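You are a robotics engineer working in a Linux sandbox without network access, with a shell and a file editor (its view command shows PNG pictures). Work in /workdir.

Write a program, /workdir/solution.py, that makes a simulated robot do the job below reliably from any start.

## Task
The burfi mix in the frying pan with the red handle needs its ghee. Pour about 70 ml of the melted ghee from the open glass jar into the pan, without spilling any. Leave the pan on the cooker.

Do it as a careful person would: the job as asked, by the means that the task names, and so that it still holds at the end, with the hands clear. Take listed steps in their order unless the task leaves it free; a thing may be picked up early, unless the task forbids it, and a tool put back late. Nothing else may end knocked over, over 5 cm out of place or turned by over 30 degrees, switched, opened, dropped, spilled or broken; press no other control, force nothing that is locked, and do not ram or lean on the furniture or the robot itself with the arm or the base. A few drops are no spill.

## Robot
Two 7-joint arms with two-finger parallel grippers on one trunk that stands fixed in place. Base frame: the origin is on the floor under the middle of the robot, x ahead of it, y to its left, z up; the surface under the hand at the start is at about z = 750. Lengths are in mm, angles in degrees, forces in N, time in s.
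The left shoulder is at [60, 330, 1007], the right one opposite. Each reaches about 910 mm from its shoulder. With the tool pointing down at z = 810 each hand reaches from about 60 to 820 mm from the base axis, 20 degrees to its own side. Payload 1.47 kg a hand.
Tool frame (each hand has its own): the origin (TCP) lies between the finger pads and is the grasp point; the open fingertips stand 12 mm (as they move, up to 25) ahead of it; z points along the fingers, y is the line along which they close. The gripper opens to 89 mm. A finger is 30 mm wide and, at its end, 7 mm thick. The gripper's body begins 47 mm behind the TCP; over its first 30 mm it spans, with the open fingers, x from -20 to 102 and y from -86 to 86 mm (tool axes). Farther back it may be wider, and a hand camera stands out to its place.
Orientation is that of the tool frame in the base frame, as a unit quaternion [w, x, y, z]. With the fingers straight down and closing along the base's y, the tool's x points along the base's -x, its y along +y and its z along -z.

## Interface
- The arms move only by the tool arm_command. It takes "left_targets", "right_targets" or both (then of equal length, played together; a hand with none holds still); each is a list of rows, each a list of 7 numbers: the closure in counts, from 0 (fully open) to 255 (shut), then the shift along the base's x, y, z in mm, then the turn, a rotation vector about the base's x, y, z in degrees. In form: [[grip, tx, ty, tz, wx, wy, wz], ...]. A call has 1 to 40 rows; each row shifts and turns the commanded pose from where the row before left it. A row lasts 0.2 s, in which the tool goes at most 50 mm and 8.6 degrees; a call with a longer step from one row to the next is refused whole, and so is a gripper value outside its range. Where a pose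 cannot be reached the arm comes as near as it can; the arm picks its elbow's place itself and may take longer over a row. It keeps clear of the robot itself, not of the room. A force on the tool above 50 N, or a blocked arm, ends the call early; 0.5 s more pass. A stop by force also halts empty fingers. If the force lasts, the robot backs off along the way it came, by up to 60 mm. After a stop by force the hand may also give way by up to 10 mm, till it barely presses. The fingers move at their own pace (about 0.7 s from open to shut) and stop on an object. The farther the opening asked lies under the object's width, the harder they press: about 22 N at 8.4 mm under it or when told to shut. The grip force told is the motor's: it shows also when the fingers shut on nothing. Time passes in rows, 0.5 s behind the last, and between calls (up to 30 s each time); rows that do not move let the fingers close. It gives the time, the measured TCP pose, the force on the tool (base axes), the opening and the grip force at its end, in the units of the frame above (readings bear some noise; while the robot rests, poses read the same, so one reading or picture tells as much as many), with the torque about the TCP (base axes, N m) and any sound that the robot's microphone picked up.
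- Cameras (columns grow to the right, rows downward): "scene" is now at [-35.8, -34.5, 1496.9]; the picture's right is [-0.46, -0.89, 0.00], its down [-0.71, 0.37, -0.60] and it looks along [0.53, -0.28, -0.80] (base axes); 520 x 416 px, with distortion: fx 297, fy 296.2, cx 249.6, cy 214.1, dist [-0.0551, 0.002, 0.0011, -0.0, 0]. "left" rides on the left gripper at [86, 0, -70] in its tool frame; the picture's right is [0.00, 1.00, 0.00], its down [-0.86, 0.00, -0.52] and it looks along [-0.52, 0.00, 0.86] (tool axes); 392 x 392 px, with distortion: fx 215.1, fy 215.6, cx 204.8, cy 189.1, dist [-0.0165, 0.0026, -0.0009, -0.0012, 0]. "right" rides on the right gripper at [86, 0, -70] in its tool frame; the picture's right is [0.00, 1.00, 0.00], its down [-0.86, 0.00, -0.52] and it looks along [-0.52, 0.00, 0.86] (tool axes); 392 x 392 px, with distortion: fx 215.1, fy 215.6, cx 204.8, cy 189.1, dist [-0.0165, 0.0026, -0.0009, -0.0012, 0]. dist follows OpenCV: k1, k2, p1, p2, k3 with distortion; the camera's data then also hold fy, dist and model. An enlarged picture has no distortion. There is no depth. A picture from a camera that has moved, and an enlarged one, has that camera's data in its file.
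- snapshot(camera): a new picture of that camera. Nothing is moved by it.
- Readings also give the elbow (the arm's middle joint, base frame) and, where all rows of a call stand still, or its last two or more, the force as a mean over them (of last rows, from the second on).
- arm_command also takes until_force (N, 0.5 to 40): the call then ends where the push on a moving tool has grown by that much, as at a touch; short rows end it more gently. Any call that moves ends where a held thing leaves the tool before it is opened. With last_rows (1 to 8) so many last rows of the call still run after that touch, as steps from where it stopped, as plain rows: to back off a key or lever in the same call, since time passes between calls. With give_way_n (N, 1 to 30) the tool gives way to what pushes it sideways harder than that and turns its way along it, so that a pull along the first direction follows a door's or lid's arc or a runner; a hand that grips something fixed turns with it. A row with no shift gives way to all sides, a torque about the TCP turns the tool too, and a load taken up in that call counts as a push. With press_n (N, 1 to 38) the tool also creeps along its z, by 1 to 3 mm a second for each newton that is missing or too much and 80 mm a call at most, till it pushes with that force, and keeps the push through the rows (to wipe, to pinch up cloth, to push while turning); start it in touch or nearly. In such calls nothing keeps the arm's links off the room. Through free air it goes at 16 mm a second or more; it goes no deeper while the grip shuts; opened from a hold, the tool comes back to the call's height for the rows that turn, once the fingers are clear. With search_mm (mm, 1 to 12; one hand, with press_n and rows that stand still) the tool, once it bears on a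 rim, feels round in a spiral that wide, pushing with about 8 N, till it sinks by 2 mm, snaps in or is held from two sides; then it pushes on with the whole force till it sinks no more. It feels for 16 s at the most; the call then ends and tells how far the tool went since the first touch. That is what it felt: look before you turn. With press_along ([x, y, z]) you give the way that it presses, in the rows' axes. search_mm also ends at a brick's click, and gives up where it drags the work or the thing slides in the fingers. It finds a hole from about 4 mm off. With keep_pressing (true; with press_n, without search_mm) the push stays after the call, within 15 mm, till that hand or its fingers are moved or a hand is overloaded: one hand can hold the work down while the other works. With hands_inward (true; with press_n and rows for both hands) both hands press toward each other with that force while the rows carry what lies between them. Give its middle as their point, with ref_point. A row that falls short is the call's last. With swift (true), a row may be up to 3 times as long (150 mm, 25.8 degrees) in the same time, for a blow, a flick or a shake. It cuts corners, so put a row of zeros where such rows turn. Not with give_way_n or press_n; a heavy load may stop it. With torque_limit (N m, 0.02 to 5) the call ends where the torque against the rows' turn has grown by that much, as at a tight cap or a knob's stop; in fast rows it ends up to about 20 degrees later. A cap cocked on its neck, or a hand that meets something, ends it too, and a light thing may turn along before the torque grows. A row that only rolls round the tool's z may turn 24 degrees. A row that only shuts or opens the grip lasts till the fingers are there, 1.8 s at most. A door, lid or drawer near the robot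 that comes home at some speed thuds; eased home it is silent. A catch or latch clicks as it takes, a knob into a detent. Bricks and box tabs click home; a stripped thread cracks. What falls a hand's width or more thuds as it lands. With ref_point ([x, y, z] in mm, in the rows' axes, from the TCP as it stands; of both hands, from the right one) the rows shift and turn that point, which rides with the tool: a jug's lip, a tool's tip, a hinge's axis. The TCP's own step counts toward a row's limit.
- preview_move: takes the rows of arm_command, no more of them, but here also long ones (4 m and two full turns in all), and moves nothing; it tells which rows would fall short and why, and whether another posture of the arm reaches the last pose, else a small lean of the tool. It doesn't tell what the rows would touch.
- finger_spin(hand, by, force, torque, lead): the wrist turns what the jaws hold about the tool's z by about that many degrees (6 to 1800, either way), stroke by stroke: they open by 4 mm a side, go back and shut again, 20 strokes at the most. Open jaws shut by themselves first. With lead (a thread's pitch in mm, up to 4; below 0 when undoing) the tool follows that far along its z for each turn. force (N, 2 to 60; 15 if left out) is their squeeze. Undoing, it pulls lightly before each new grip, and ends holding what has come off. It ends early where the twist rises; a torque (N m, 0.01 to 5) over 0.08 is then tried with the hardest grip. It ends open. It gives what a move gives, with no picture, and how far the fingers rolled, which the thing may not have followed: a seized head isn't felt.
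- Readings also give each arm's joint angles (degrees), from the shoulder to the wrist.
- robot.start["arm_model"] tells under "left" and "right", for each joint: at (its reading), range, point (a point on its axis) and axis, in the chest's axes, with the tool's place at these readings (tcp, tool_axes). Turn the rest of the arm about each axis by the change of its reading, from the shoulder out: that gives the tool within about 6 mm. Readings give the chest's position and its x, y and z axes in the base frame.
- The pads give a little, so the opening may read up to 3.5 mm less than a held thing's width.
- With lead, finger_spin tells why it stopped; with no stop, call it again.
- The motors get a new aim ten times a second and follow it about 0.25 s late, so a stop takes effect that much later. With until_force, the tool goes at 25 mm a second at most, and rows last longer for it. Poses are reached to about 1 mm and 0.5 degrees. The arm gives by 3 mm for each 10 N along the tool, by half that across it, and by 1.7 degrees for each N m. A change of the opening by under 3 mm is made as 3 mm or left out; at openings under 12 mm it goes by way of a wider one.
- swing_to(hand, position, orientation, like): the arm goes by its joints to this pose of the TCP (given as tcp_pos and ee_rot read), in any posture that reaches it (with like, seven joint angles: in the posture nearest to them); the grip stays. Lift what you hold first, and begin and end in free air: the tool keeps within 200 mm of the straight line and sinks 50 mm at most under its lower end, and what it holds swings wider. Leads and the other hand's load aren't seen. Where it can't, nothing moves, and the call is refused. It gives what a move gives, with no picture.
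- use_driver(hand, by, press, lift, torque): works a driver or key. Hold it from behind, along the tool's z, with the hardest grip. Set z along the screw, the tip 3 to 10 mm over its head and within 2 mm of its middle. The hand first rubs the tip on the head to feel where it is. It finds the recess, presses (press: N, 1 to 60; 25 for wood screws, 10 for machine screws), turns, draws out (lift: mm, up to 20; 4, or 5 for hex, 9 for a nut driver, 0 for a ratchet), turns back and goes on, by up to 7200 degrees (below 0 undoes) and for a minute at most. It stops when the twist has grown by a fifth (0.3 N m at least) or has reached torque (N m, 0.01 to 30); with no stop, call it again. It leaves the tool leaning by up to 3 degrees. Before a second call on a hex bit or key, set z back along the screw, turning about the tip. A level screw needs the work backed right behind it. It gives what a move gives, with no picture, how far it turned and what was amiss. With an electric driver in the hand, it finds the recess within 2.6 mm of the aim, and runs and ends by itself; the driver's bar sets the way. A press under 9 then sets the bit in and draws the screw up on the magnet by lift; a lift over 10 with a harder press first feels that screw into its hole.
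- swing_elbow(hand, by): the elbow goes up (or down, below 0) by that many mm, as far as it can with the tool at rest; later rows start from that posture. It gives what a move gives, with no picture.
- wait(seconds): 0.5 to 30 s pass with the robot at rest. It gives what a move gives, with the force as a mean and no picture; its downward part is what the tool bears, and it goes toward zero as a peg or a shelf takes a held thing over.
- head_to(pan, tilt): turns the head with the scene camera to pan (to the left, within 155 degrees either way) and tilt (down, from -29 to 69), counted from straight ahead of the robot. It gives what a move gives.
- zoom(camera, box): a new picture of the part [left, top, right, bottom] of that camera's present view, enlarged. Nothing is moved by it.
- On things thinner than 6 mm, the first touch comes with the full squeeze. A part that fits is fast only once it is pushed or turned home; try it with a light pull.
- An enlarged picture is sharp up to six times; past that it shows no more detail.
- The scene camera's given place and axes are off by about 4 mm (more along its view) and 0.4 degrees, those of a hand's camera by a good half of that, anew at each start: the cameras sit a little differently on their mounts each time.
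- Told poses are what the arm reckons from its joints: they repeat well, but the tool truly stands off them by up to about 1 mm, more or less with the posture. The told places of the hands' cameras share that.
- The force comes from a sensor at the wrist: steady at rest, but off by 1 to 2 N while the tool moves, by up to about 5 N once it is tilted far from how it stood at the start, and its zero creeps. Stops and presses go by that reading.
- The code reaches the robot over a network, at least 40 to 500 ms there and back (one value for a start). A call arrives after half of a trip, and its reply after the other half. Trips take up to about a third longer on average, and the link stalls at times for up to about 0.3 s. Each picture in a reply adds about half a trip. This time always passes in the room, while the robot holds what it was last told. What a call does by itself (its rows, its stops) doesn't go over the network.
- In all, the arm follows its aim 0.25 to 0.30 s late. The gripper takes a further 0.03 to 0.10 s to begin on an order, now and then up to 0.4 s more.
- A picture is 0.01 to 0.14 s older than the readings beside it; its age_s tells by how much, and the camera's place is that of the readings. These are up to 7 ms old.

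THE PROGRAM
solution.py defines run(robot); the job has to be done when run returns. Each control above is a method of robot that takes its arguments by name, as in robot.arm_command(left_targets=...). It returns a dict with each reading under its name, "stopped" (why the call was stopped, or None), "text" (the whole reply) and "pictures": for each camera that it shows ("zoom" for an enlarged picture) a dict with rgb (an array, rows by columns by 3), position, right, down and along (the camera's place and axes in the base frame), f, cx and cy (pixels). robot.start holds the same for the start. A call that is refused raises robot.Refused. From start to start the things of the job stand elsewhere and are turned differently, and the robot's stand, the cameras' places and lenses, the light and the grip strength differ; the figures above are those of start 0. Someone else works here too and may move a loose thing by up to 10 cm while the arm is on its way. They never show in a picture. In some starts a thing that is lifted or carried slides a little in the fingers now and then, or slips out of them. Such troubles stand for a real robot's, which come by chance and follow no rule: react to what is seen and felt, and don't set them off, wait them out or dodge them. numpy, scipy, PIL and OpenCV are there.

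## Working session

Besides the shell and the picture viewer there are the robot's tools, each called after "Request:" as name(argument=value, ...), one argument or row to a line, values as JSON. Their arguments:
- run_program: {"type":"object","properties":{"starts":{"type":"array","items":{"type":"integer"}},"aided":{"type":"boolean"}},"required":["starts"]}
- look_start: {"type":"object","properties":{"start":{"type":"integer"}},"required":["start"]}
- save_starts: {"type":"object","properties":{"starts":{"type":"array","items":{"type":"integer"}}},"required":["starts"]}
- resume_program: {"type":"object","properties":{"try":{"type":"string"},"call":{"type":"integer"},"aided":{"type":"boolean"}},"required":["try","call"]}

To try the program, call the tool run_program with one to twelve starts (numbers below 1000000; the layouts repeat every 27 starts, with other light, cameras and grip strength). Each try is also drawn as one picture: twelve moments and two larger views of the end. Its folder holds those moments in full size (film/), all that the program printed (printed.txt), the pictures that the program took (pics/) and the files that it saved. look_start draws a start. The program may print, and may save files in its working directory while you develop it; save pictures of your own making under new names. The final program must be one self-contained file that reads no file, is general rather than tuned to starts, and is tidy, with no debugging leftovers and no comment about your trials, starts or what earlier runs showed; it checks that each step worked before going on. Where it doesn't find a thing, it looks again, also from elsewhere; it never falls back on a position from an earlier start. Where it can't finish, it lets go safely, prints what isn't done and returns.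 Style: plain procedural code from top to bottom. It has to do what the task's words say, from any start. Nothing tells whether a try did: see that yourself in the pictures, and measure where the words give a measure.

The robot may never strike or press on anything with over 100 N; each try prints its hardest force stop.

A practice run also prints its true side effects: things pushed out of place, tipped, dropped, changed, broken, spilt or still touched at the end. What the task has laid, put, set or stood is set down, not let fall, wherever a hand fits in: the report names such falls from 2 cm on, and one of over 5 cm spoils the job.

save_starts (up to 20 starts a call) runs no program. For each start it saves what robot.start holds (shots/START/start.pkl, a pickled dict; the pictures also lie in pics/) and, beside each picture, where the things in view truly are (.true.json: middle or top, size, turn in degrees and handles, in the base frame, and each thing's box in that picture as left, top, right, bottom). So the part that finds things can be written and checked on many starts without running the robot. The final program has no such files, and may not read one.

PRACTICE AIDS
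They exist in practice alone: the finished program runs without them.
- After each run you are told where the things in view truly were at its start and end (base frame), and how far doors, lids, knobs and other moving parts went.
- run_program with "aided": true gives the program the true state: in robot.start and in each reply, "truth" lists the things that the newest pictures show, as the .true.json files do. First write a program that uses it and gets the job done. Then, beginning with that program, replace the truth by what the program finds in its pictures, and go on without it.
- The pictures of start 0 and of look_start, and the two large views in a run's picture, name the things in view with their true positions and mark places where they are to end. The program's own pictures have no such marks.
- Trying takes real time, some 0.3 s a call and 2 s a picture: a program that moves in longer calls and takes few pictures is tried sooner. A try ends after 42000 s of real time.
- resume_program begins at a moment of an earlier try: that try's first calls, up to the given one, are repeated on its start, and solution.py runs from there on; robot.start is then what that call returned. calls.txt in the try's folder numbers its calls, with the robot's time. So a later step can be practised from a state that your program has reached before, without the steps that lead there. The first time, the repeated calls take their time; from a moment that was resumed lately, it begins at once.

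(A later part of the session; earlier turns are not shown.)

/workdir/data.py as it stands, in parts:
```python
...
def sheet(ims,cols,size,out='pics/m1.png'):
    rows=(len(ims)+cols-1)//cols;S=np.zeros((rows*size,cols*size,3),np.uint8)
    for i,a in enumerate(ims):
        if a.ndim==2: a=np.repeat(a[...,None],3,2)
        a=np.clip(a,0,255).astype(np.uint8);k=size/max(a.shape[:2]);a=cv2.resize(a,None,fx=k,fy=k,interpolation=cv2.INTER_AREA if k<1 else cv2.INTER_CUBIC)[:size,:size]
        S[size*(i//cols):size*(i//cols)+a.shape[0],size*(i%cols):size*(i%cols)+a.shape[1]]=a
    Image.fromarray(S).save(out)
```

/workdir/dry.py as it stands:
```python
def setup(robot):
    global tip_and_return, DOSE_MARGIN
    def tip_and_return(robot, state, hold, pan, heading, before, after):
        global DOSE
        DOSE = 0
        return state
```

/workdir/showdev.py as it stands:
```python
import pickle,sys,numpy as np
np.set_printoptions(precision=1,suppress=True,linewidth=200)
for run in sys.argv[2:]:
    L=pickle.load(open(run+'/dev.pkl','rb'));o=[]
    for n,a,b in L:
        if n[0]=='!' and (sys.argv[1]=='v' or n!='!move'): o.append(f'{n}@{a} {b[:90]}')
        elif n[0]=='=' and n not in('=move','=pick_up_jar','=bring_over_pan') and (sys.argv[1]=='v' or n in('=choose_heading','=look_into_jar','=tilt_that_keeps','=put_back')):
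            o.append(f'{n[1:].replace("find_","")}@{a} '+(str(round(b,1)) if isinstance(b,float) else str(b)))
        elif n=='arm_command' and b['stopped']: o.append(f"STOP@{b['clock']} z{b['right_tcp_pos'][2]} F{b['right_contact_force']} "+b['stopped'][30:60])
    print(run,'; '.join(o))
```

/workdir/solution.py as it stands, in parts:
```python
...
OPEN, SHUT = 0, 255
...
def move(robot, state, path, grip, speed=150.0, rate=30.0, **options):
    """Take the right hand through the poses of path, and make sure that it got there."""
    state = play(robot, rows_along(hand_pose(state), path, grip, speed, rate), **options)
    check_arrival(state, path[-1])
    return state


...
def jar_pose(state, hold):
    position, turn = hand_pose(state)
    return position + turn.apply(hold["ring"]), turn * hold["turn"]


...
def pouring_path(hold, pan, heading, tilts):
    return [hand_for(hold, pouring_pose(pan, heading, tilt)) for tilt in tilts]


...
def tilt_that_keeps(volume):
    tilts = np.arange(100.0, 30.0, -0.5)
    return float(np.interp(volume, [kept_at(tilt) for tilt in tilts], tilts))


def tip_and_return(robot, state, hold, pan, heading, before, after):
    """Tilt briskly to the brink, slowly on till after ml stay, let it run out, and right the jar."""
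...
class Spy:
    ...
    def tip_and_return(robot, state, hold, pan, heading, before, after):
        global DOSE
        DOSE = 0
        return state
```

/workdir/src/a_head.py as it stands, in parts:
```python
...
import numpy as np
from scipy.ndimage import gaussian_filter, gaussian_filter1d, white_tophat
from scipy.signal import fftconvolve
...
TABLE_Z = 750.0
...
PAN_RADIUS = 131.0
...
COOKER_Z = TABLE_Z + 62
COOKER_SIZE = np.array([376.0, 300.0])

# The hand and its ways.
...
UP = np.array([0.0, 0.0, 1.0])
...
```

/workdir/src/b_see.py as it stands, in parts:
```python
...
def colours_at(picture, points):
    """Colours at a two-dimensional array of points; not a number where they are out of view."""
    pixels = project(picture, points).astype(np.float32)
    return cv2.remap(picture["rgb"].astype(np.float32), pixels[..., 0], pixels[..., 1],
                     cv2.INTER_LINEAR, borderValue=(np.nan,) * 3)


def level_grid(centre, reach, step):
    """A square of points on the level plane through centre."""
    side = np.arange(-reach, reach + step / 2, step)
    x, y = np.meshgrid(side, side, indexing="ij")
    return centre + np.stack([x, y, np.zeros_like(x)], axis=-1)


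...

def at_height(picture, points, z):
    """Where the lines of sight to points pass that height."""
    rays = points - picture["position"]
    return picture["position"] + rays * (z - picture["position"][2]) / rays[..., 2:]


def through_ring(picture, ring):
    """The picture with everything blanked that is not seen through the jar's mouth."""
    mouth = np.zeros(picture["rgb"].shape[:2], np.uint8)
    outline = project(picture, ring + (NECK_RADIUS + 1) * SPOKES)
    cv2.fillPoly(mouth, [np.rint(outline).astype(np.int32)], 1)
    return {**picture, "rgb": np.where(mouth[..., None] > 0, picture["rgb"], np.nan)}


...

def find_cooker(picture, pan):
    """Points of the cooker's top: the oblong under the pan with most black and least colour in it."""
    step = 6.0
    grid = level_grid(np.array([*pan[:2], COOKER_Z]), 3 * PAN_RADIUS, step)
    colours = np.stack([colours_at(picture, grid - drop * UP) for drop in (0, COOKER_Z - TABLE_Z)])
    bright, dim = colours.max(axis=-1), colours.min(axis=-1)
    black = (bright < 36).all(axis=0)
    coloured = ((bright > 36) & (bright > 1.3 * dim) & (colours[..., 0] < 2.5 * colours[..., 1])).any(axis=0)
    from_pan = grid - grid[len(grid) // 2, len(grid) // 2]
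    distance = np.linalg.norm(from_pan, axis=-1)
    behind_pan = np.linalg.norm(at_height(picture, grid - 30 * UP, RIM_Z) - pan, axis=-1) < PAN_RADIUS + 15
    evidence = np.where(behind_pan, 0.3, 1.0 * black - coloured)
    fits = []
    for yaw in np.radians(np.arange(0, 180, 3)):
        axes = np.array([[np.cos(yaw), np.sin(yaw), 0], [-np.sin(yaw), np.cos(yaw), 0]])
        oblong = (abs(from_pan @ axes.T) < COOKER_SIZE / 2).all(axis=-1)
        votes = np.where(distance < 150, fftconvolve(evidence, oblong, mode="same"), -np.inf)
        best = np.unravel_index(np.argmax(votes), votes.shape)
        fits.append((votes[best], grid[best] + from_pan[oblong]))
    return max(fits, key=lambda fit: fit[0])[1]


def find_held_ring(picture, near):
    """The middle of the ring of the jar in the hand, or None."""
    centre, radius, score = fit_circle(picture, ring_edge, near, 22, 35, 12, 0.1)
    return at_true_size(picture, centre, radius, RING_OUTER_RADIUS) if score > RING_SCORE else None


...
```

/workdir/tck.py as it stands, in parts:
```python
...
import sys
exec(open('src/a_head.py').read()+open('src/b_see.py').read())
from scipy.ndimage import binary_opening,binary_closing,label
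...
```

```bash
cd /workdir && python3 - <<'E'
import re
s=open('src/b_see.py').read()
a=s.index('def find_cooker');b=s.index('def find_held_ring')
s=s[:a]+'''def find_cooker(picture, pan):
    """Points of the cooker's top: the dark block that the pan stands on."""
    grid = level_grid(np.array([*pan[:2], COOKER_Z]), 3 * PAN_RADIUS, 5.0)
    colours = np.stack([colours_at(picture, grid - drop * UP) for drop in (0, COOKER_Z - TABLE_Z)])
    red, green, blue = np.moveaxis(colours, -1, 0)
    wood = (red > 1.2 * green) & (green > 1.25 * blue) & (green > 20)
    solid = ((green < 70) & ~wood).all(axis=0)
    solid |= np.linalg.norm((grid - pan)[..., :2], axis=-1) < PAN_RADIUS - 20
    labels, _ = label(binary_opening(solid, np.ones((3, 3))))
    return grid[labels == labels[len(grid) // 2, len(grid) // 2]]


'''+s[b:]
a=s.index('def at_height');b=s.index('def through_ring')
s=s[:a]+s[b:]
open('src/b_see.py','w').write(s)
s=open('src/a_head.py').read()
s=s.replace('COOKER_SIZE = np.array([376.0, 300.0])\n','').replace('from scipy.ndimage import gaussian_filter, gaussian_filter1d, white_tophat','from scipy.ndimage import binary_opening, gaussian_filter, gaussian_filter1d, label, white_tophat')
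open('src/a_head.py','w').write(s)
E
cat src/[a-d]_*.py dev.py dry.py > solution.py; python3 -c "import solution"; python3 -m pyflakes solution.py 2>/dev/null | head
```

```text
(no output)
```

Request:
run_program(
  starts=[0],
  aided=true,
)

```text
start 0: the program ran to its end; ended at 44 s after 37 calls; force stops 0; side effects: none; picture: runs/013_start0/film.png
truly, at the start (base frame, mm): ghee jar middle [290.0, -57.0, 799.0], turned -170.0 degrees; frying pan middle [607.0, -217.0, 854.0], turned -3.0 degrees; heat key middle [365.0, -302.0, 811.0], slid to -0.0 (shut 0.0, open 0.0); power key middle [365.0, -325.0, 811.0], slid to -0.0 (shut 0.0, open 0.0); plus key middle [365.0, -98.0, 811.0], slid to -0.0 (shut 0.0, open 0.0); minus key middle [365.0, -75.0, 811.0], slid to -0.0 (shut 0.0, open 0.0); induction cooker middle [532.0, -200.0, 781.0], turned 90.0 degrees; ghee lump middle [512.0, -422.0, 763.0]; ghee jar lid middle [320.0, 160.0, 757.0], turned 90.0 degrees; checked towel middle [355.0, -492.0, 754.0], its own corners [[412.0, -598.0, 751.0], [410.0, -374.0, 751.0], [291.0, -390.0, 763.0], [294.0, -609.0, 757.0]], 34% lying open; flowered plate middle [537.0, -441.0, 760.0], turned 90.0 degrees; polythene sheet middle [573.0, -417.0, 764.0], its own corners [[635.0, -459.0, 771.0], [563.0, -344.0, 776.0], [565.0, -357.0, 777.0], [618.0, -458.0, 797.0]], 44% lying open; wooden paddle middle [432.0, 263.0, 755.0], turned 90.0 degrees; mixer jar lid middle [328.0, 275.0, 769.0], turned 90.0 degrees
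truly, at the end (base frame, mm): ghee jar middle [288.0, -57.0, 799.0], turned -170.0 degrees; frying pan middle [607.0, -217.0, 854.0], turned -3.0 degrees; minus key middle [365.0, -75.0, 811.0], slid to -0.0 (shut 0.0, open 0.0); plus key middle [365.0, -98.0, 811.0], slid to -0.0 (shut 0.0, open 0.0); ghee jar lid middle [320.0, 160.0, 757.0], turned 90.0 degrees; heat key middle [365.0, -302.0, 811.0], slid to -0.0 (shut 0.0, open 0.0); power key middle [365.0, -325.0, 811.0], slid to -0.0 (shut 0.0, open 0.0); mixer grinder middle [384.0, 463.0, 816.0], turned -30.0 degrees; mixer jar lid middle [328.0, 275.0, 769.0], turned 90.0 degrees; induction cooker middle [532.0, -200.0, 781.0], turned 90.0 degrees; speed knob middle [334.0, 377.0, 800.0], turned to 0.0 degrees (shut 0.0, open 120.0); wooden paddle middle [432.0, 263.0, 755.0], turned 90.0 degrees; white plate middle [599.0, 105.0, 760.0], turned 90.0 degrees
truly, parts that move: heat key slides from 0 (shut) to 0 (open) mm: -0 at the start, -0 to -0 on the way, -0 at the end; power key slides from 0 (shut) to 0 (open) mm: -0 at the start, -0 to -0 on the way, -0 at the end; plus key slides from 0 (shut) to 0 (open) mm: -0 at the start, -0 to -0 on the way, -0 at the end; minus key slides from 0 (shut) to 0 (open) mm: -0 at the start, -0 to -0 on the way, -0 at the end; speed knob turns from 0 (shut) to 120 (open) degrees: 0 at the start, 0 to 0 on the way, 0 at the end
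Poured about 1 ml of ghee into the pan.
```

```bash
cd /workdir && python3 showdev.py v runs/013_start0; cat runs/013_start0/calls.txt | cut -c1-110 | head -40
```

```text
runs/013_start0 pan@3.8 [ 553. -213.  857.]; jar@3.8 [286.3 -53.9 833. ]; choose_heading@9.7 -15; jar@11.8 [291.4 -56.1 833. ]; jar@16.1 [290.5 -56.6 833. ]; jar@19.6 [291.5 -57.2 833. ]; held_ring@21.4 [291.9 -57.4 830.8]; pan@28.1 [ 558.5 -219.   857. ]; held_ring@30.0 [ 548.8 -197.1  952.2]; surface@30.0 [ 549.3 -197.7  913.3]; look_into_jar@30.0 126.2; held_ring@31.1 [ 536.3 -200.6  953.2]; surface@31.1 [ 536.7 -201.1  914.5]; look_into_jar@31.1 126.3; measure_ghee@31.1 (np.float64(126.23107888561776),); tip_and_return@31.1 None; held_ring@31.1 [ 536.4 -200.7  953.2]; surface@31.1 [ 536.7 -201.4  914.3]; look_into_jar@31.1 125.6; STOP@38.8 z805.9 F[0.1, 0.1, -2.8]  the force on the tool changed; jar@44.1 [289.5 -56.7 833. ]; put_back@44.1 None
1 3.8 s arm_command
2 3.9 s snapshot
3 4.0 s snapshot
4 4.1 s zoom
5 9.7 s swing_to
6 9.7 s preview_move
7 11.8 s arm_command
8 11.8 s snapshot
9 16.1 s arm_command
10 16.1 s snapshot
11 19.6 s arm_command
12 19.6 s snapshot
13 21.4 s arm_command
14 21.6 s snapshot
15 21.7 s zoom
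16 24.2 s arm_command
17 25.2 s wait
18 25.3 s preview_move
19 28.1 s arm_command
20 28.2 s snapshot
21 29.2 s arm_command
22 30.0 s arm_command
23 30.1 s snapshot
24 30.2 s zoom
25 31.1 s arm_command
26 31.2 s snapshot
27 31.2 s zoom
28 31.4 s snapshot
29 31.6 s zoom
30 32.7 s wait
31 36.5 s arm_command
32 38.8 s arm_command
33 39.8 s arm_command
34 40.9 s wait
35 41.7 s arm_command
36 44.1 s arm_command
37 44.1 s snapshot
```

View /workdir/runs/013_start0/film.png

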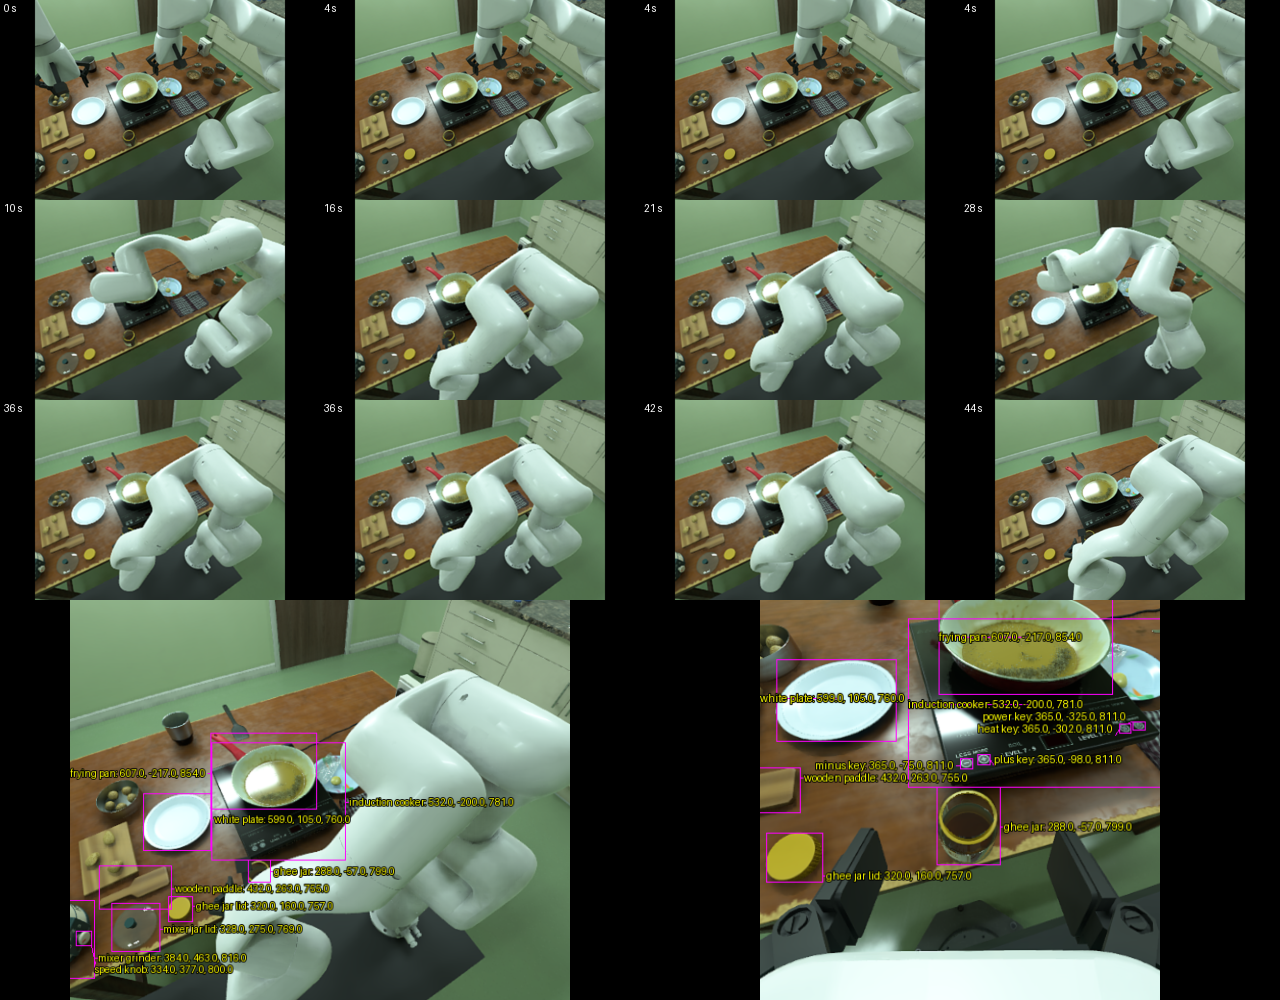

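```bash
cd /workdir && cat > mock.py <<'E'
import pickle,numpy as np
exec(''.join(open('src/%s.py'%n).read() for n in('a_head','b_see','c_move','d_job')))
L=pickle.load(open('runs/013_start0/dev.pkl','rb'))
hold,home=[b for n,a,b in L if n=='=pick_up_jar'][0]
print(hold['ring'],hold['turn'].as_euler('ZYZ',degrees=True))
pan=np.array([558.5,-219,857.])
class R:
    def __init__(s,pose): s.p,s.t=pose;s.c=0
    def st(s): return dict(right_tcp_pos=s.p.tolist(),right_ee_rot=np.roll(s.t.as_quat(),1).tolist(),stopped=None,right_opening=66,right_grasp_force=20)
    def arm_command(s,right_targets,**k):
        for r in right_targets:
            assert np.linalg.norm(r[1:4])<=50 and np.linalg.norm(r[4:])<=8.6,r
            s.p=s.p+r[1:4];s.t=Rotation.from_rotvec(r[4:],degrees=True)*s.t
            ring,turn=jar_pose(s.st(),hold);lip=ring+turn.apply([25.5,0,15])
            s.log.append('%.0f:%.0f,%.0f,%.0f'%(np.degrees(np.arccos(turn.apply(UP)[2].clip(-1,1))),*(lip-pan)))
        s.log.append('|');return s.st()
r=R(pouring_path(hold,pan,-65,[0])[0]);r.log=[]
tip_and_return(r,r.st(),hold,pan,-65,126,56);print(' '.join(r.log))
for v in(130,110,90,60,40,30,20):print(v,round(tilt_that_keeps(v),1),end='; ')
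E
python3 mock.py
cat > exp.py <<'E'
import pickle,sys
# usage: exp.py "2:A=1,B=2" ...  -> writes solution.py (dev build)
cases={}
for a in sys.argv[1:]:
    n,_,k=a.partition(':');s=pickle.load(open(f'shots/{n}/start.pkl','rb'))
    cases[tuple(round(v) for v in s['right_tcp_pos']+s['left_tcp_pos']+[s['pictures']['scene']['f']*10])]=eval('dict(%s)'%k)
src=''.join(open('src/%s.py'%n).read() for n in('a_head','b_see','c_move','d_job'))+open('dev.py').read()
src+='''
CASES=%r
WAIT=0
def setup(robot):
    s=robot.start;key=np.array(s['right_tcp_pos']+s['left_tcp_pos']+[s['pictures']['scene']['f']*10])
    if CASES:
        best=min(CASES,key=lambda k:np.linalg.norm(key-k))
        if np.linalg.norm(key-best)<3: globals().update(CASES[best]);print(CASES[best])
def finish(robot):
    for _ in range(WAIT//20): robot.wait(seconds=20)
'''%cases
open('solution.py','w').write(src)
E
python3 exp.py "2:WAIT=0" "0:WAIT=40" "1:LIP_CLEARANCE=15,FOOT_CLEARANCE=8" "7:WAIT=0"; python3 -c "import solution"; tail -12 solution.py | head -3
```

```text
[25.63578057  0.08038552 -5.93568026] [-1.49994558e-02  1.21185454e+02  1.79757087e+02]
0:0,0,111 4:0,-0,111 8:0,-0,111 12:0,-0,110 16:0,0,110 19:0,-0,108 23:0,-0,106 27:0,-0,104 31:0,0,102 35:0,-0,98 39:0,-0,94 43:0,-0,91 47:0,0,87 51:0,-0,82 54:0,-0,77 58:0,-0,72 62:0,0,67 | 63:0,-0,65 65:0,-0,63 66:0,-0,61 67:0,-0,60 68:0,-0,58 69:-0,0,56 70:0,-0,55 71:0,-0,53 72:0,-0,51 74:0,-0,49 75:0,-0,48 76:-0,0,46 77:0,-0,44 78:0,-0,42 79:0,-0,40 80:0,-0,38 81:0,-0,36 83:-0,0,35 83:-0,0,35 83:-0,0,35 83:-0,0,35 83:-0,0,35 83:-0,0,35 83:-0,0,35 83:-0,0,35 83:-0,0,35 83:-0,0,35 83:-0,0,35 83:-0,0,35 83:-0,0,35 83:-0,0,35 83:-0,0,35 83:-0,0,35 | 76:0,-1,45 69:0,-1,56 62:-0,-0,67 55:0,-1,76 48:0,-1,84 41:0,0,93 34:0,-1,98 28:0,-1,103 21:0,0,108 14:0,-1,109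 7:0,-1,110 0:0,0,111 |
130 67.5; 110 71.3; 90 75.3; 60 81.7; 40 86.4; 30 89.0; 20 93.0;     finally: pickle.dump(DEV["log"], open("dev.pkl", "wb"))
def finish(robot): pass
```

Request:
run_program(
  starts=[2,0,1,7],
  aided=true,
)

```text
start 2: the program ran to its end; ended at 67 s after 40 calls; force stops 0; side effects: none; picture: runs/014_start2/film.png
truly, at the start (base frame, mm): ghee jar middle [310.0, 24.0, 799.0], turned -52.0 degrees; frying pan middle [593.0, -197.0, 854.0], turned -62.0 degrees; plus key middle [365.0, -98.0, 811.0], slid to -0.0 (shut 0.0, open 0.0); heat key middle [365.0, -302.0, 811.0], slid to -0.0 (shut 0.0, open 0.0); minus key middle [365.0, -75.0, 811.0], slid to -0.0 (shut 0.0, open 0.0); ghee jar lid middle [320.0, 160.0, 757.0], turned 90.0 degrees; power key middle [365.0, -325.0, 811.0], slid to -0.0 (shut 0.0, open 0.0); wooden paddle middle [432.0, 263.0, 755.0], turned 90.0 degrees; mixer jar lid middle [328.0, 275.0, 769.0], turned 90.0 degrees; speed knob middle [334.0, 377.0, 800.0], turned to 0.0 degrees (shut 0.0, open 120.0); induction cooker middle [532.0, -200.0, 781.0], turned 90.0 degrees; burfi portion middle [517.0, 299.0, 771.0]; white plate middle [599.0, 105.0, 760.0], turned 90.0 degrees; mixer grinder middle [384.0, 463.0, 816.0], turned -30.0 degrees; wooden board middle [575.0, 325.0, 756.0], turned 93.0 degrees; burfi portion middle [573.0, 358.0, 772.0]
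truly, at the end (base frame, mm): ghee jar middle [310.0, 22.0, 799.0], turned -53.0 degrees; frying pan middle [593.0, -197.0, 854.0], turned -62.0 degrees; minus key middle [365.0, -75.0, 811.0], slid to -0.0 (shut 0.0, open 0.0); ghee jar lid middle [320.0, 160.0, 757.0], turned 90.0 degrees; plus key middle [365.0, -98.0, 811.0], slid to -0.0 (shut 0.0, open 0.0); mixer jar lid middle [328.0, 275.0, 769.0], turned 90.0 degrees; wooden paddle middle [432.0, 263.0, 755.0], turned 90.0 degrees; mixer grinder middle [384.0, 463.0, 816.0], turned -30.0 degrees; speed knob middle [334.0, 377.0, 800.0], turned to 0.0 degrees (shut 0.0, open 120.0); heat key middle [365.0, -302.0, 811.0], slid to -0.0 (shut 0.0, open 0.0); white plate middle [599.0, 105.0, 760.0], turned 90.0 degrees; induction cooker middle [532.0, -200.0, 781.0], turned 90.0 degrees; burfi portion middle [517.0, 299.0, 771.0]
truly, parts that move: plus key slides from 0 (shut) to 0 (open) mm: -0 at the start, -0 to -0 on the way, -0 at the end; heat key slides from 0 (shut) to 0 (open) mm: -0 at the start, -0 to -0 on the way, -0 at the end; minus key slides from 0 (shut) to 0 (open) mm: -0 at the start, -0 to -0 on the way, -0 at the end; power key slides from 0 (shut) to 0 (open) mm: -0 at the start, -0 to -0 on the way, -0 at the end; speed knob turns from 0 (shut) to 120 (open) degrees: 0 at the start, 0 to 0 on the way, 0 at the end
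{'WAIT': 0}
Poured about 71 ml of ghee into the pan.

start 0: the program ran to its end; ended at 99 s after 42 calls; force stops 0; side effects: none; picture: runs/014_start0/film.png
truly, at the start (base frame, mm): ghee jar middle [290.0, -57.0, 799.0], turned -170.0 degrees; frying pan middle [607.0, -217.0, 854.0], turned -3.0 degrees; heat key middle [365.0, -302.0, 811.0], slid to -0.0 (shut 0.0, open 0.0); power key middle [365.0, -325.0, 811.0], slid to -0.0 (shut 0.0, open 0.0); plus key middle [365.0, -98.0, 811.0], slid to -0.0 (shut 0.0, open 0.0); minus key middle [365.0, -75.0, 811.0], slid to -0.0 (shut 0.0, open 0.0); induction cooker middle [532.0, -200.0, 781.0], turned 90.0 degrees; ghee lump middle [512.0, -422.0, 763.0]; ghee jar lid middle [320.0, 160.0, 757.0], turned 90.0 degrees; checked towel middle [355.0, -492.0, 754.0], its own corners [[412.0, -598.0, 751.0], [410.0, -374.0, 751.0], [291.0, -390.0, 763.0], [294.0, -609.0, 757.0]], 34% lying open; flowered plate middle [537.0, -441.0, 760.0], turned 90.0 degrees; polythene sheet middle [573.0, -417.0, 764.0], its own corners [[635.0, -459.0, 771.0], [563.0, -344.0, 776.0], [565.0, -357.0, 777.0], [618.0, -458.0, 797.0]], 44% lying open; wooden paddle middle [432.0, 263.0, 755.0], turned 90.0 degrees; mixer jar lid middle [328.0, 275.0, 769.0], turned 90.0 degrees
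truly, at the end (base frame, mm): ghee jar middle [290.0, -59.0, 799.0], turned -171.0 degrees; frying pan middle [607.0, -217.0, 854.0], turned -3.0 degrees; minus key middle [365.0, -75.0, 811.0], slid to -0.0 (shut 0.0, open 0.0); plus key middle [365.0, -98.0, 811.0], slid to -0.0 (shut 0.0, open 0.0); ghee jar lid middle [320.0, 160.0, 757.0], turned 90.0 degrees; heat key middle [365.0, -302.0, 811.0], slid to -0.0 (shut 0.0, open 0.0); power key middle [365.0, -325.0, 811.0], slid to -0.0 (shut 0.0, open 0.0); mixer grinder middle [384.0, 463.0, 816.0], turned -30.0 degrees; induction cooker middle [532.0, -200.0, 781.0], turned 90.0 degrees; mixer jar lid middle [328.0, 275.0, 769.0], turned 90.0 degrees; speed knob middle [334.0, 377.0, 800.0], turned to 0.0 degrees (shut 0.0, open 120.0); wooden paddle middle [432.0, 263.0, 755.0], turned 90.0 degrees; white plate middle [599.0, 105.0, 760.0], turned 90.0 degrees
truly, parts that move: heat key slides from 0 (shut) to 0 (open) mm: -0 at the start, -0 to -0 on the way, -0 at the end; power key slides from 0 (shut) to 0 (open) mm: -0 at the start, -0 to -0 on the way, -0 at the end; plus key slides from 0 (shut) to 0 (open) mm: -0 at the start, -0 to -0 on the way, -0 at the end; minus key slides from 0 (shut) to 0 (open) mm: -0 at the start, -0 to -0 on the way, -0 at the end; speed knob turns from 0 (shut) to 120 (open) degrees: 0 at the start, 0 to 0 on the way, 0 at the end
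{'WAIT': 40}
Poured about 69 ml of ghee into the pan.

start 1: the program ran to its end; ended at 62 s after 40 calls; force stops 0; side effects: none; picture: runs/014_start1/film.png
truly, at the start (base frame, mm): ghee jar middle [357.0, 80.0, 799.0], turned 87.0 degrees; frying pan middle [580.0, -208.0, 854.0], turned -108.0 degrees; ghee jar lid middle [320.0, 160.0, 757.0], turned 90.0 degrees; minus key middle [365.0, -75.0, 811.0], slid to -0.0 (shut 0.0, open 0.0); plus key middle [365.0, -98.0, 811.0], slid to -0.0 (shut 0.0, open 0.0); heat key middle [365.0, -302.0, 811.0], slid to -0.0 (shut 0.0, open 0.0); power key middle [365.0, -325.0, 811.0], slid to -0.0 (shut 0.0, open 0.0); wooden paddle middle [432.0, 263.0, 755.0], turned 90.0 degrees; mixer jar lid middle [328.0, 275.0, 769.0], turned 90.0 degrees; speed knob middle [334.0, 377.0, 800.0], turned to 0.0 degrees (shut 0.0, open 120.0); burfi portion middle [517.0, 299.0, 771.0]; induction cooker middle [532.0, -200.0, 781.0], turned 90.0 degrees; white plate middle [599.0, 105.0, 760.0], turned 90.0 degrees
truly, at the end (base frame, mm): ghee jar middle [355.0, 80.0, 799.0], turned 87.0 degrees; frying pan middle [580.0, -208.0, 854.0], turned -108.0 degrees; ghee jar lid middle [320.0, 160.0, 757.0], turned 90.0 degrees; minus key middle [365.0, -75.0, 811.0], slid to -0.0 (shut 0.0, open 0.0); plus key middle [365.0, -98.0, 811.0], slid to -0.0 (shut 0.0, open 0.0); mixer jar lid middle [328.0, 275.0, 769.0], turned 90.0 degrees; wooden paddle middle [432.0, 263.0, 755.0], turned 90.0 degrees; speed knob middle [334.0, 377.0, 800.0], turned to 0.0 degrees (shut 0.0, open 120.0); burfi portion middle [517.0, 299.0, 771.0]; mixer grinder middle [384.0, 463.0, 816.0], turned -30.0 degrees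; white plate middle [599.0, 105.0, 760.0], turned 90.0 degrees; induction cooker middle [532.0, -200.0, 781.0], turned 90.0 degrees; wooden board middle [575.0, 325.0, 756.0], turned 93.0 degrees; burfi portion middle [573.0, 358.0, 772.0]; burfi portion middle [628.0, 309.0, 771.0]
truly, parts that move: minus key slides from 0 (shut) to 0 (open) mm: -0 at the start, -0 to -0 on the way, -0 at the end; plus key slides from 0 (shut) to 0 (open) mm: -0 at the start, -0 to -0 on the way, -0 at the end; heat key slides from 0 (shut) to 0 (open) mm: -0 at the start, -0 to -0 on the way, -0 at the end; power key slides from 0 (shut) to 0 (open) mm: -0 at the start, -0 to -0 on the way, -0 at the end; speed knob turns from 0 (shut) to 120 (open) degrees: 0 at the start, 0 to 0 on the way, 0 at the end
{'LIP_CLEARANCE': 15, 'FOOT_CLEARANCE': 8}
Poured about 70 ml of ghee into the pan.

start 7: the program ran to its end; ended at 71 s after 40 calls; force stops 0; side effects: none; picture: runs/014_start7/film.png
truly, at the start (base frame, mm): ghee jar middle [257.0, 103.0, 799.0], turned 169.0 degrees; frying pan middle [521.0, -142.0, 854.0], turned 142.0 degrees; heat key middle [315.0, -252.0, 811.0], slid to -0.0 (shut 0.0, open 0.0); power key middle [315.0, -275.0, 811.0], slid to -0.0 (shut 0.0, open 0.0); minus key middle [315.0, -25.0, 811.0], slid to -0.0 (shut 0.0, open 0.0); plus key middle [315.0, -48.0, 811.0], slid to -0.0 (shut 0.0, open 0.0); induction cooker middle [482.0, -150.0, 781.0], turned 90.0 degrees; ghee jar lid middle [270.0, 210.0, 757.0], turned 90.0 degrees; wooden paddle middle [382.0, 313.0, 755.0], turned 90.0 degrees; white plate middle [549.0, 155.0, 760.0], turned 90.0 degrees; mixer jar lid middle [278.0, 325.0, 769.0], turned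 90.0 degrees; burfi portion middle [467.0, 349.0, 771.0]
truly, at the end (base frame, mm): ghee jar middle [259.0, 104.0, 799.0], turned 168.0 degrees; frying pan middle [521.0, -142.0, 854.0], turned 142.0 degrees; minus key middle [315.0, -25.0, 811.0], slid to -0.0 (shut 0.0, open 0.0); ghee jar lid middle [270.0, 210.0, 757.0], turned 90.0 degrees; plus key middle [315.0, -48.0, 811.0], slid to -0.0 (shut 0.0, open 0.0); mixer jar lid middle [278.0, 325.0, 769.0], turned 90.0 degrees; wooden paddle middle [382.0, 313.0, 755.0], turned 90.0 degrees; mixer grinder middle [334.0, 513.0, 816.0], turned -30.0 degrees; speed knob middle [284.0, 427.0, 800.0], turned to 0.0 degrees (shut 0.0, open 120.0); white plate middle [549.0, 155.0, 760.0], turned 90.0 degrees; burfi portion middle [467.0, 349.0, 771.0]; induction cooker middle [482.0, -150.0, 781.0], turned 90.0 degrees; burfi portion middle [523.0, 408.0, 772.0]
truly, parts that move: heat key slides from 0 (shut) to 0 (open) mm: -0 at the start, -0 to -0 on the way, -0 at the end; power key slides from 0 (shut) to 0 (open) mm: -0 at the start, -0 to -0 on the way, -0 at the end; minus key slides from 0 (shut) to 0 (open) mm: -0 at the start, -0 to -0 on the way, -0 at the end; plus key slides from 0 (shut) to 0 (open) mm: -0 at the start, -0 to -0 on the way, -0 at the end; speed knob turns from 0 (shut) to 120 (open) degrees: 0 at the start, 0 to 0 on the way, 0 at the end
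{'WAIT': 0}
Poured about 69 ml of ghee into the pan.
```

```bash
cd /workdir; python3 showdev.py s runs/014_start*; ls runs/014_start0 runs/014_start0/pics runs/014_start0/film
```

```text
runs/014_start0 choose_heading@8.8 -15; look_into_jar@29.3 125.8; look_into_jar@30.4 126.4; tilt_that_keeps@30.4 68.2; tilt_that_keeps@30.4 82.5; look_into_jar@44.8 57.0; STOP@52.1 z806.3 F[-0.1, -0.4, 0.0]  the force on the tool changed; put_back@57.4 None
runs/014_start1 choose_heading@8.9 -10; look_into_jar@30.7 96.2; look_into_jar@32.1 96.8; tilt_that_keeps@32.1 74.0; tilt_that_keeps@32.1 90.0; look_into_jar@47.9 26.2; STOP@55.8 z806.0 F[0.5, 2.1, -1.0]  the force on the tool changed; put_back@61.5 None
runs/014_start2 choose_heading@10.2 -20; look_into_jar@34.0 93.1; look_into_jar@35.8 93.7; tilt_that_keeps@35.8 74.6; tilt_that_keeps@35.8 91.4; look_into_jar@52.0 22.6; STOP@60.2 z806.1 F[3.2, -0.6, 2.1]  the force on the tool changed; put_back@66.2 None
runs/014_start7 choose_heading@9.9 0; look_into_jar@36.4 93.1; look_into_jar@38.4 92.8; tilt_that_keeps@38.4 74.7; tilt_that_keeps@38.4 91.6; look_into_jar@54.9 23.9; STOP@64.0 z806.2 F[-0.6, -0.2, -0.5]  the force on the tool changed; put_back@70.3 None
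runs/014_start0:
calls.txt
dev.pkl
film
film.png
pics
printed.txt
solution.py

runs/014_start0/film:
00_0s.png
01_3s.png
02_3s.png
03_15s.png
04_21s.png
05_27s.png
06_35s.png
07_42s.png
08_50s.png
09_78s.png
10_99s.png
11_99s.png

runs/014_start0/pics:
000_left.json
000_left.png
000_right.json
000_right.png
000_scene.json
000_scene.png
002_scene.json
002_scene.png
003_scene.json
003_scene.png
004_zoom.json
004_zoom.png
009_right.json
009_right.png
012_right.json
012_right.png
014_right.json
014_right.png
017_right.json
017_right.png
018_zoom.json
018_zoom.png
024_right.json
024_right.png
027_right.json
027_right.png
028_zoom.json
028_zoom.png
030_right.json
030_right.png
031_zoom.json
031_zoom.png
037_right.json
037_right.png
038_zoom.json
038_zoom.png
048_right.json
048_right.png
```

View /workdir/runs/014_start0/film.png

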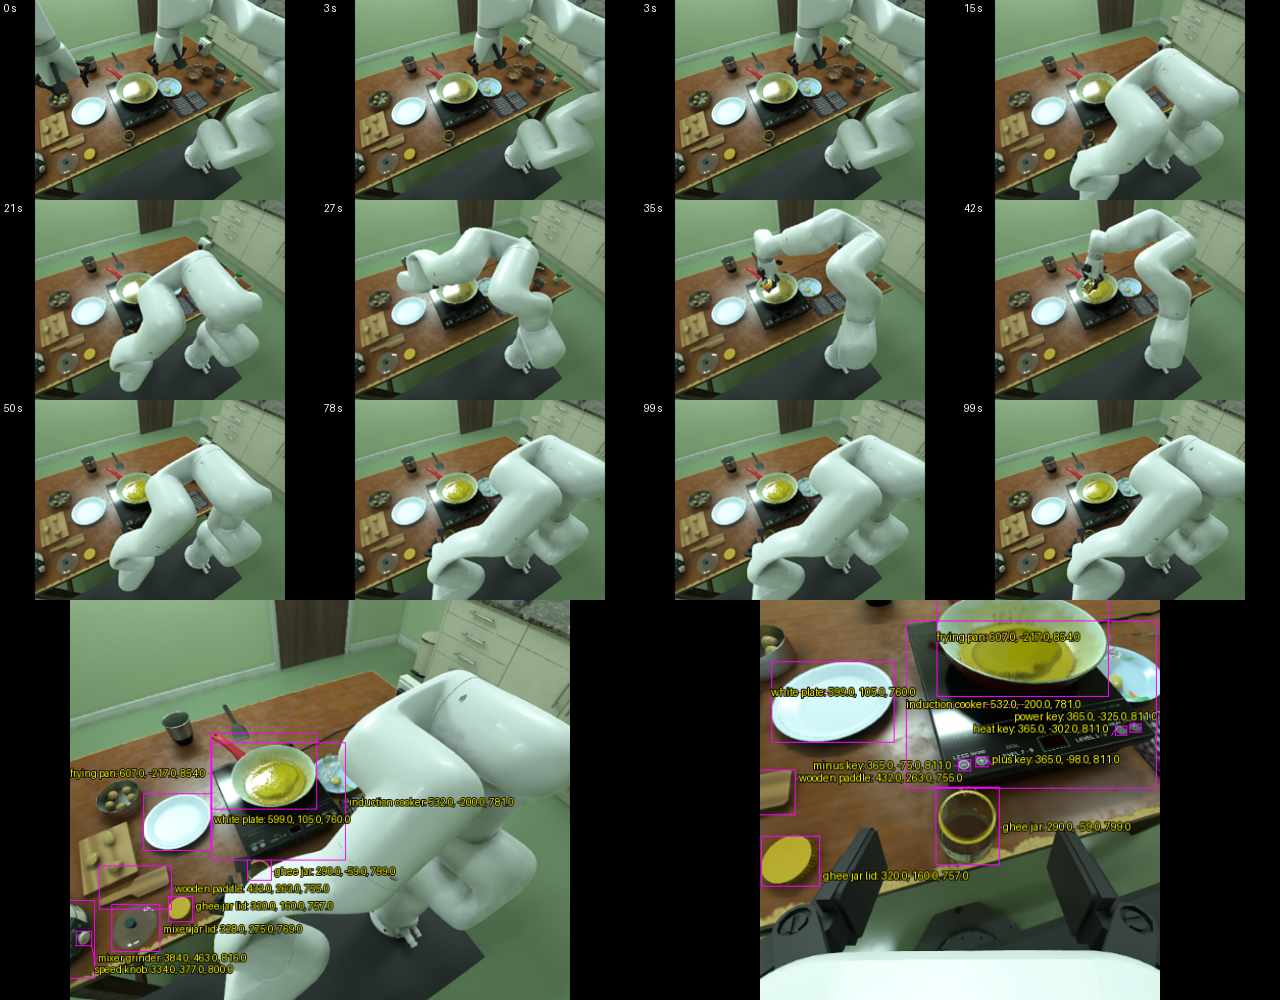

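```bash
cd /workdir && python3 - <<'E'
from data import *
ims=[]
for r in ('014_start1','014_start2','014_start7','008_start2'):
    f=sorted(glob.glob(f'runs/{r}/film/*.png'))[-1]
    a=np.array(Image.open(f).convert('RGB'));print(r,a.shape)
    ims.append(a[110:280,130:300]*1.3)
for r in ('014_start1','014_start2','014_start7','008_start2'):
    f=sorted(glob.glob(f'runs/{r}/pics/*_right.png'))[-1]
    ims.append(np.array(Image.open(f).convert('RGB'))[:260,100:360]*1.3)
sheet(ims,4,340)
E
cut -c1-60 runs/008_start2/calls.txt | tr '\n' ';' | cut -c1-1500; grep -n "tilt\|lip" runs/008_start2/solution.py | head -20
```

```text
014_start1 (400, 640, 3)
014_start2 (400, 640, 3)
014_start7 (400, 640, 3)
008_start2 (400, 640, 3)
1 2.4 s arm_command;2 8.1 s swing_to;3 10.4 s arm_command;4 12.2 s arm_command;5 14.5 s wait;6 16.0 s arm_command;7 16.3 s zoom;8 17.8 s arm_command;9 20.0 s wait;10 23.0 s arm_command;11 27.7 s arm_command;12 29.1 s arm_command;13 32.4 s swing_to;14 34.7 s wait;15 34.9 s zoom;16 35.3 s snapshot;17 35.6 s zoom;18 38.5 s arm_command;19 41.5 s arm_command;20 44.3 s arm_command;21 45.8 s arm_command;22 50.1 s arm_command;23 51.4 s wait;24 51.6 s zoom;25 52.0 s snapshot;26 52.3 s zoom;27 55.7 s wait;28 56.9 s wait;29 57.2 s zoom;30 57.6 s snapshot;31 57.9 s zoom;32 61.3 s wait;33 62.6 s wait;34 62.8 s zoom;35 63.2 s snapshot;36 63.6 s zoom;37 66.9 s wait;38 68.7 s arm_command;39 71.2 s arm_command;40 71.5 s zoom;41 71.9 s snapshot;42 72.3 s zoom;43 74.9 s arm_command;44 77.5 s arm_command;45 79.3 s wait;46 79.5 s zoom;47 79.9 s snapshot;48 80.3 s zoom;49 86.2 s wait;50 86.4 s zoom;51 86.8 s snapshot;52 87.2 s zoom;53 103.1 s wait;54 103.3 s zoom;55 103.7 s snapshot;56 104.1 s zoom;57 107.5 s swing_to;58 108.9 s arm_command;59 113.6 s arm_command;60 116.6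 s arm_command;61 118.8 s wait;62 121.0 s arm_command;63 122.4 s arm_command;64 124.6 s wait;65 124.9 s zoom;66 126.8 s arm_command;67 127.0 s snapshot;68 127.4 s zoom;
57:    lipT=R.T@(np.array([J[0],J[1],848])+26*fw-G)
59:    def at(tilt):
60:        Rt=ori(psi,phi+tilt);t=np.radians(tilt)
61:        lip=np.r_[P,max(890,870+98*np.cos(t)+9*np.sin(t))]
62:        return lip-Rt@lipT,Rt
```

View /workdir/pics/m1.png

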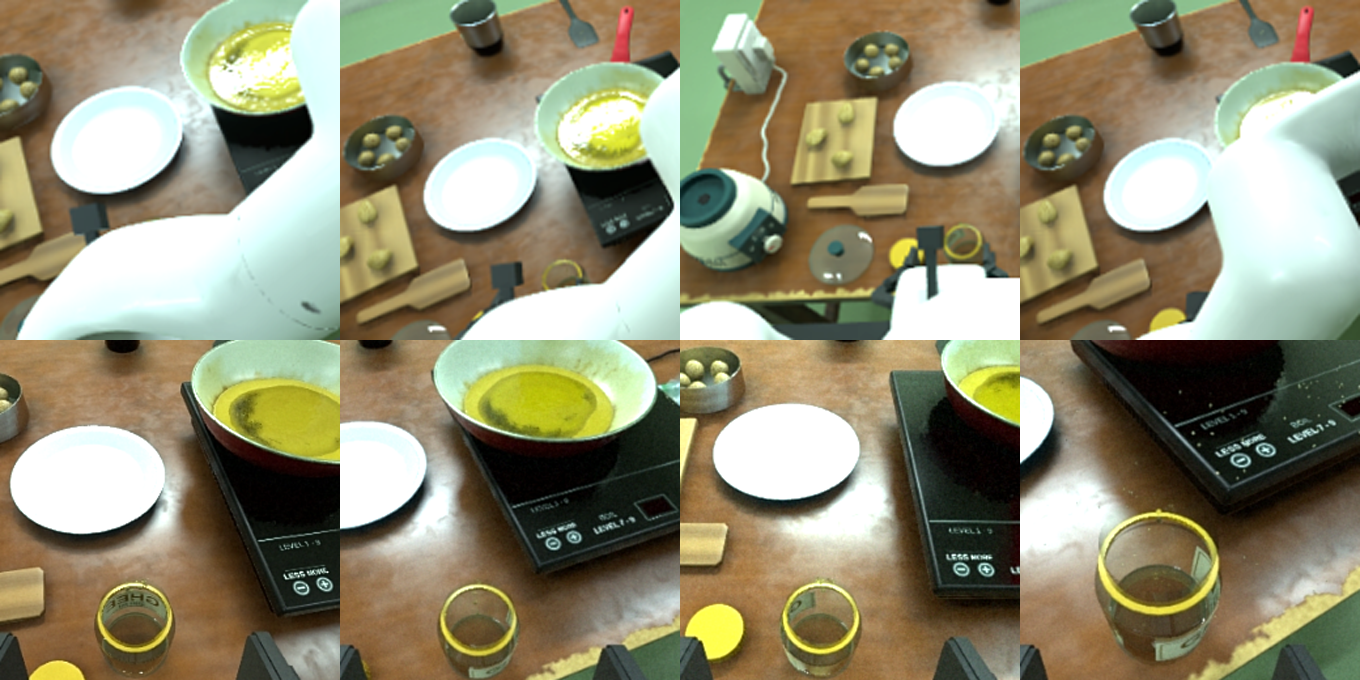

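```bash
cd /workdir && cat > exp.py <<'E'
import pickle,sys
# usage: exp.py "2:A=1,B=2" ...  -> writes solution.py (dev build)
cases={}
for a in sys.argv[1:]:
    n,_,k=a.partition(':');s=pickle.load(open(f'shots/{n}/start.pkl','rb'))
    cases[tuple(round(v) for v in s['right_tcp_pos']+s['left_tcp_pos']+[s['pictures']['scene']['f']*10])]=eval('dict(%s)'%k)
src=''.join(open('src/%s.py'%n).read() for n in('a_head','b_see','c_move','d_job'))+open('dev.py').read()
src+='''
CASES=%r
WAIT=0;CAL=0;SHORT=0;DRY=0
def setup(robot):
    global tip_and_return
    s=robot.start;key=np.array(s['right_tcp_pos']+s['left_tcp_pos']+[s['pictures']['scene']['f']*10])
    if CASES:
        best=min(CASES,key=lambda k:np.linalg.norm(key-k))
        if np.linalg.norm(key-best)<3: globals().update(CASES[best]);print(CASES[best])
    plain=tip_and_return
    def tip_and_return(robot,state,hold,pan,heading,before,after):
        global SHORT,DOSE
        if DRY:
            DOSE=0;return state
        after+=SHORT;SHORT=0
        if not CAL: return plain(robot,state,hold,pan,heading,before,after)
        spot=np.array([*CAL,pan[2]])
        state=move(robot,state,pouring_path(hold,spot,heading,[0]),SHUT)
        state=plain(robot,state,hold,spot,heading,before,after)
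        return move(robot,state,pouring_path(hold,pan,heading,[0]),SHUT)
def finish(robot):
    for _ in range(WAIT//20): robot.wait(seconds=20)
'''%cases
open('solution.py','w').write(src)
E
python3 exp.py "0:CAL=(440,60)" "2:CAL=(440,80)" "1:SHORT=25" "7:HOLD_TIME=15"; python3 -c "import solution"
```

```text
(no output)
```

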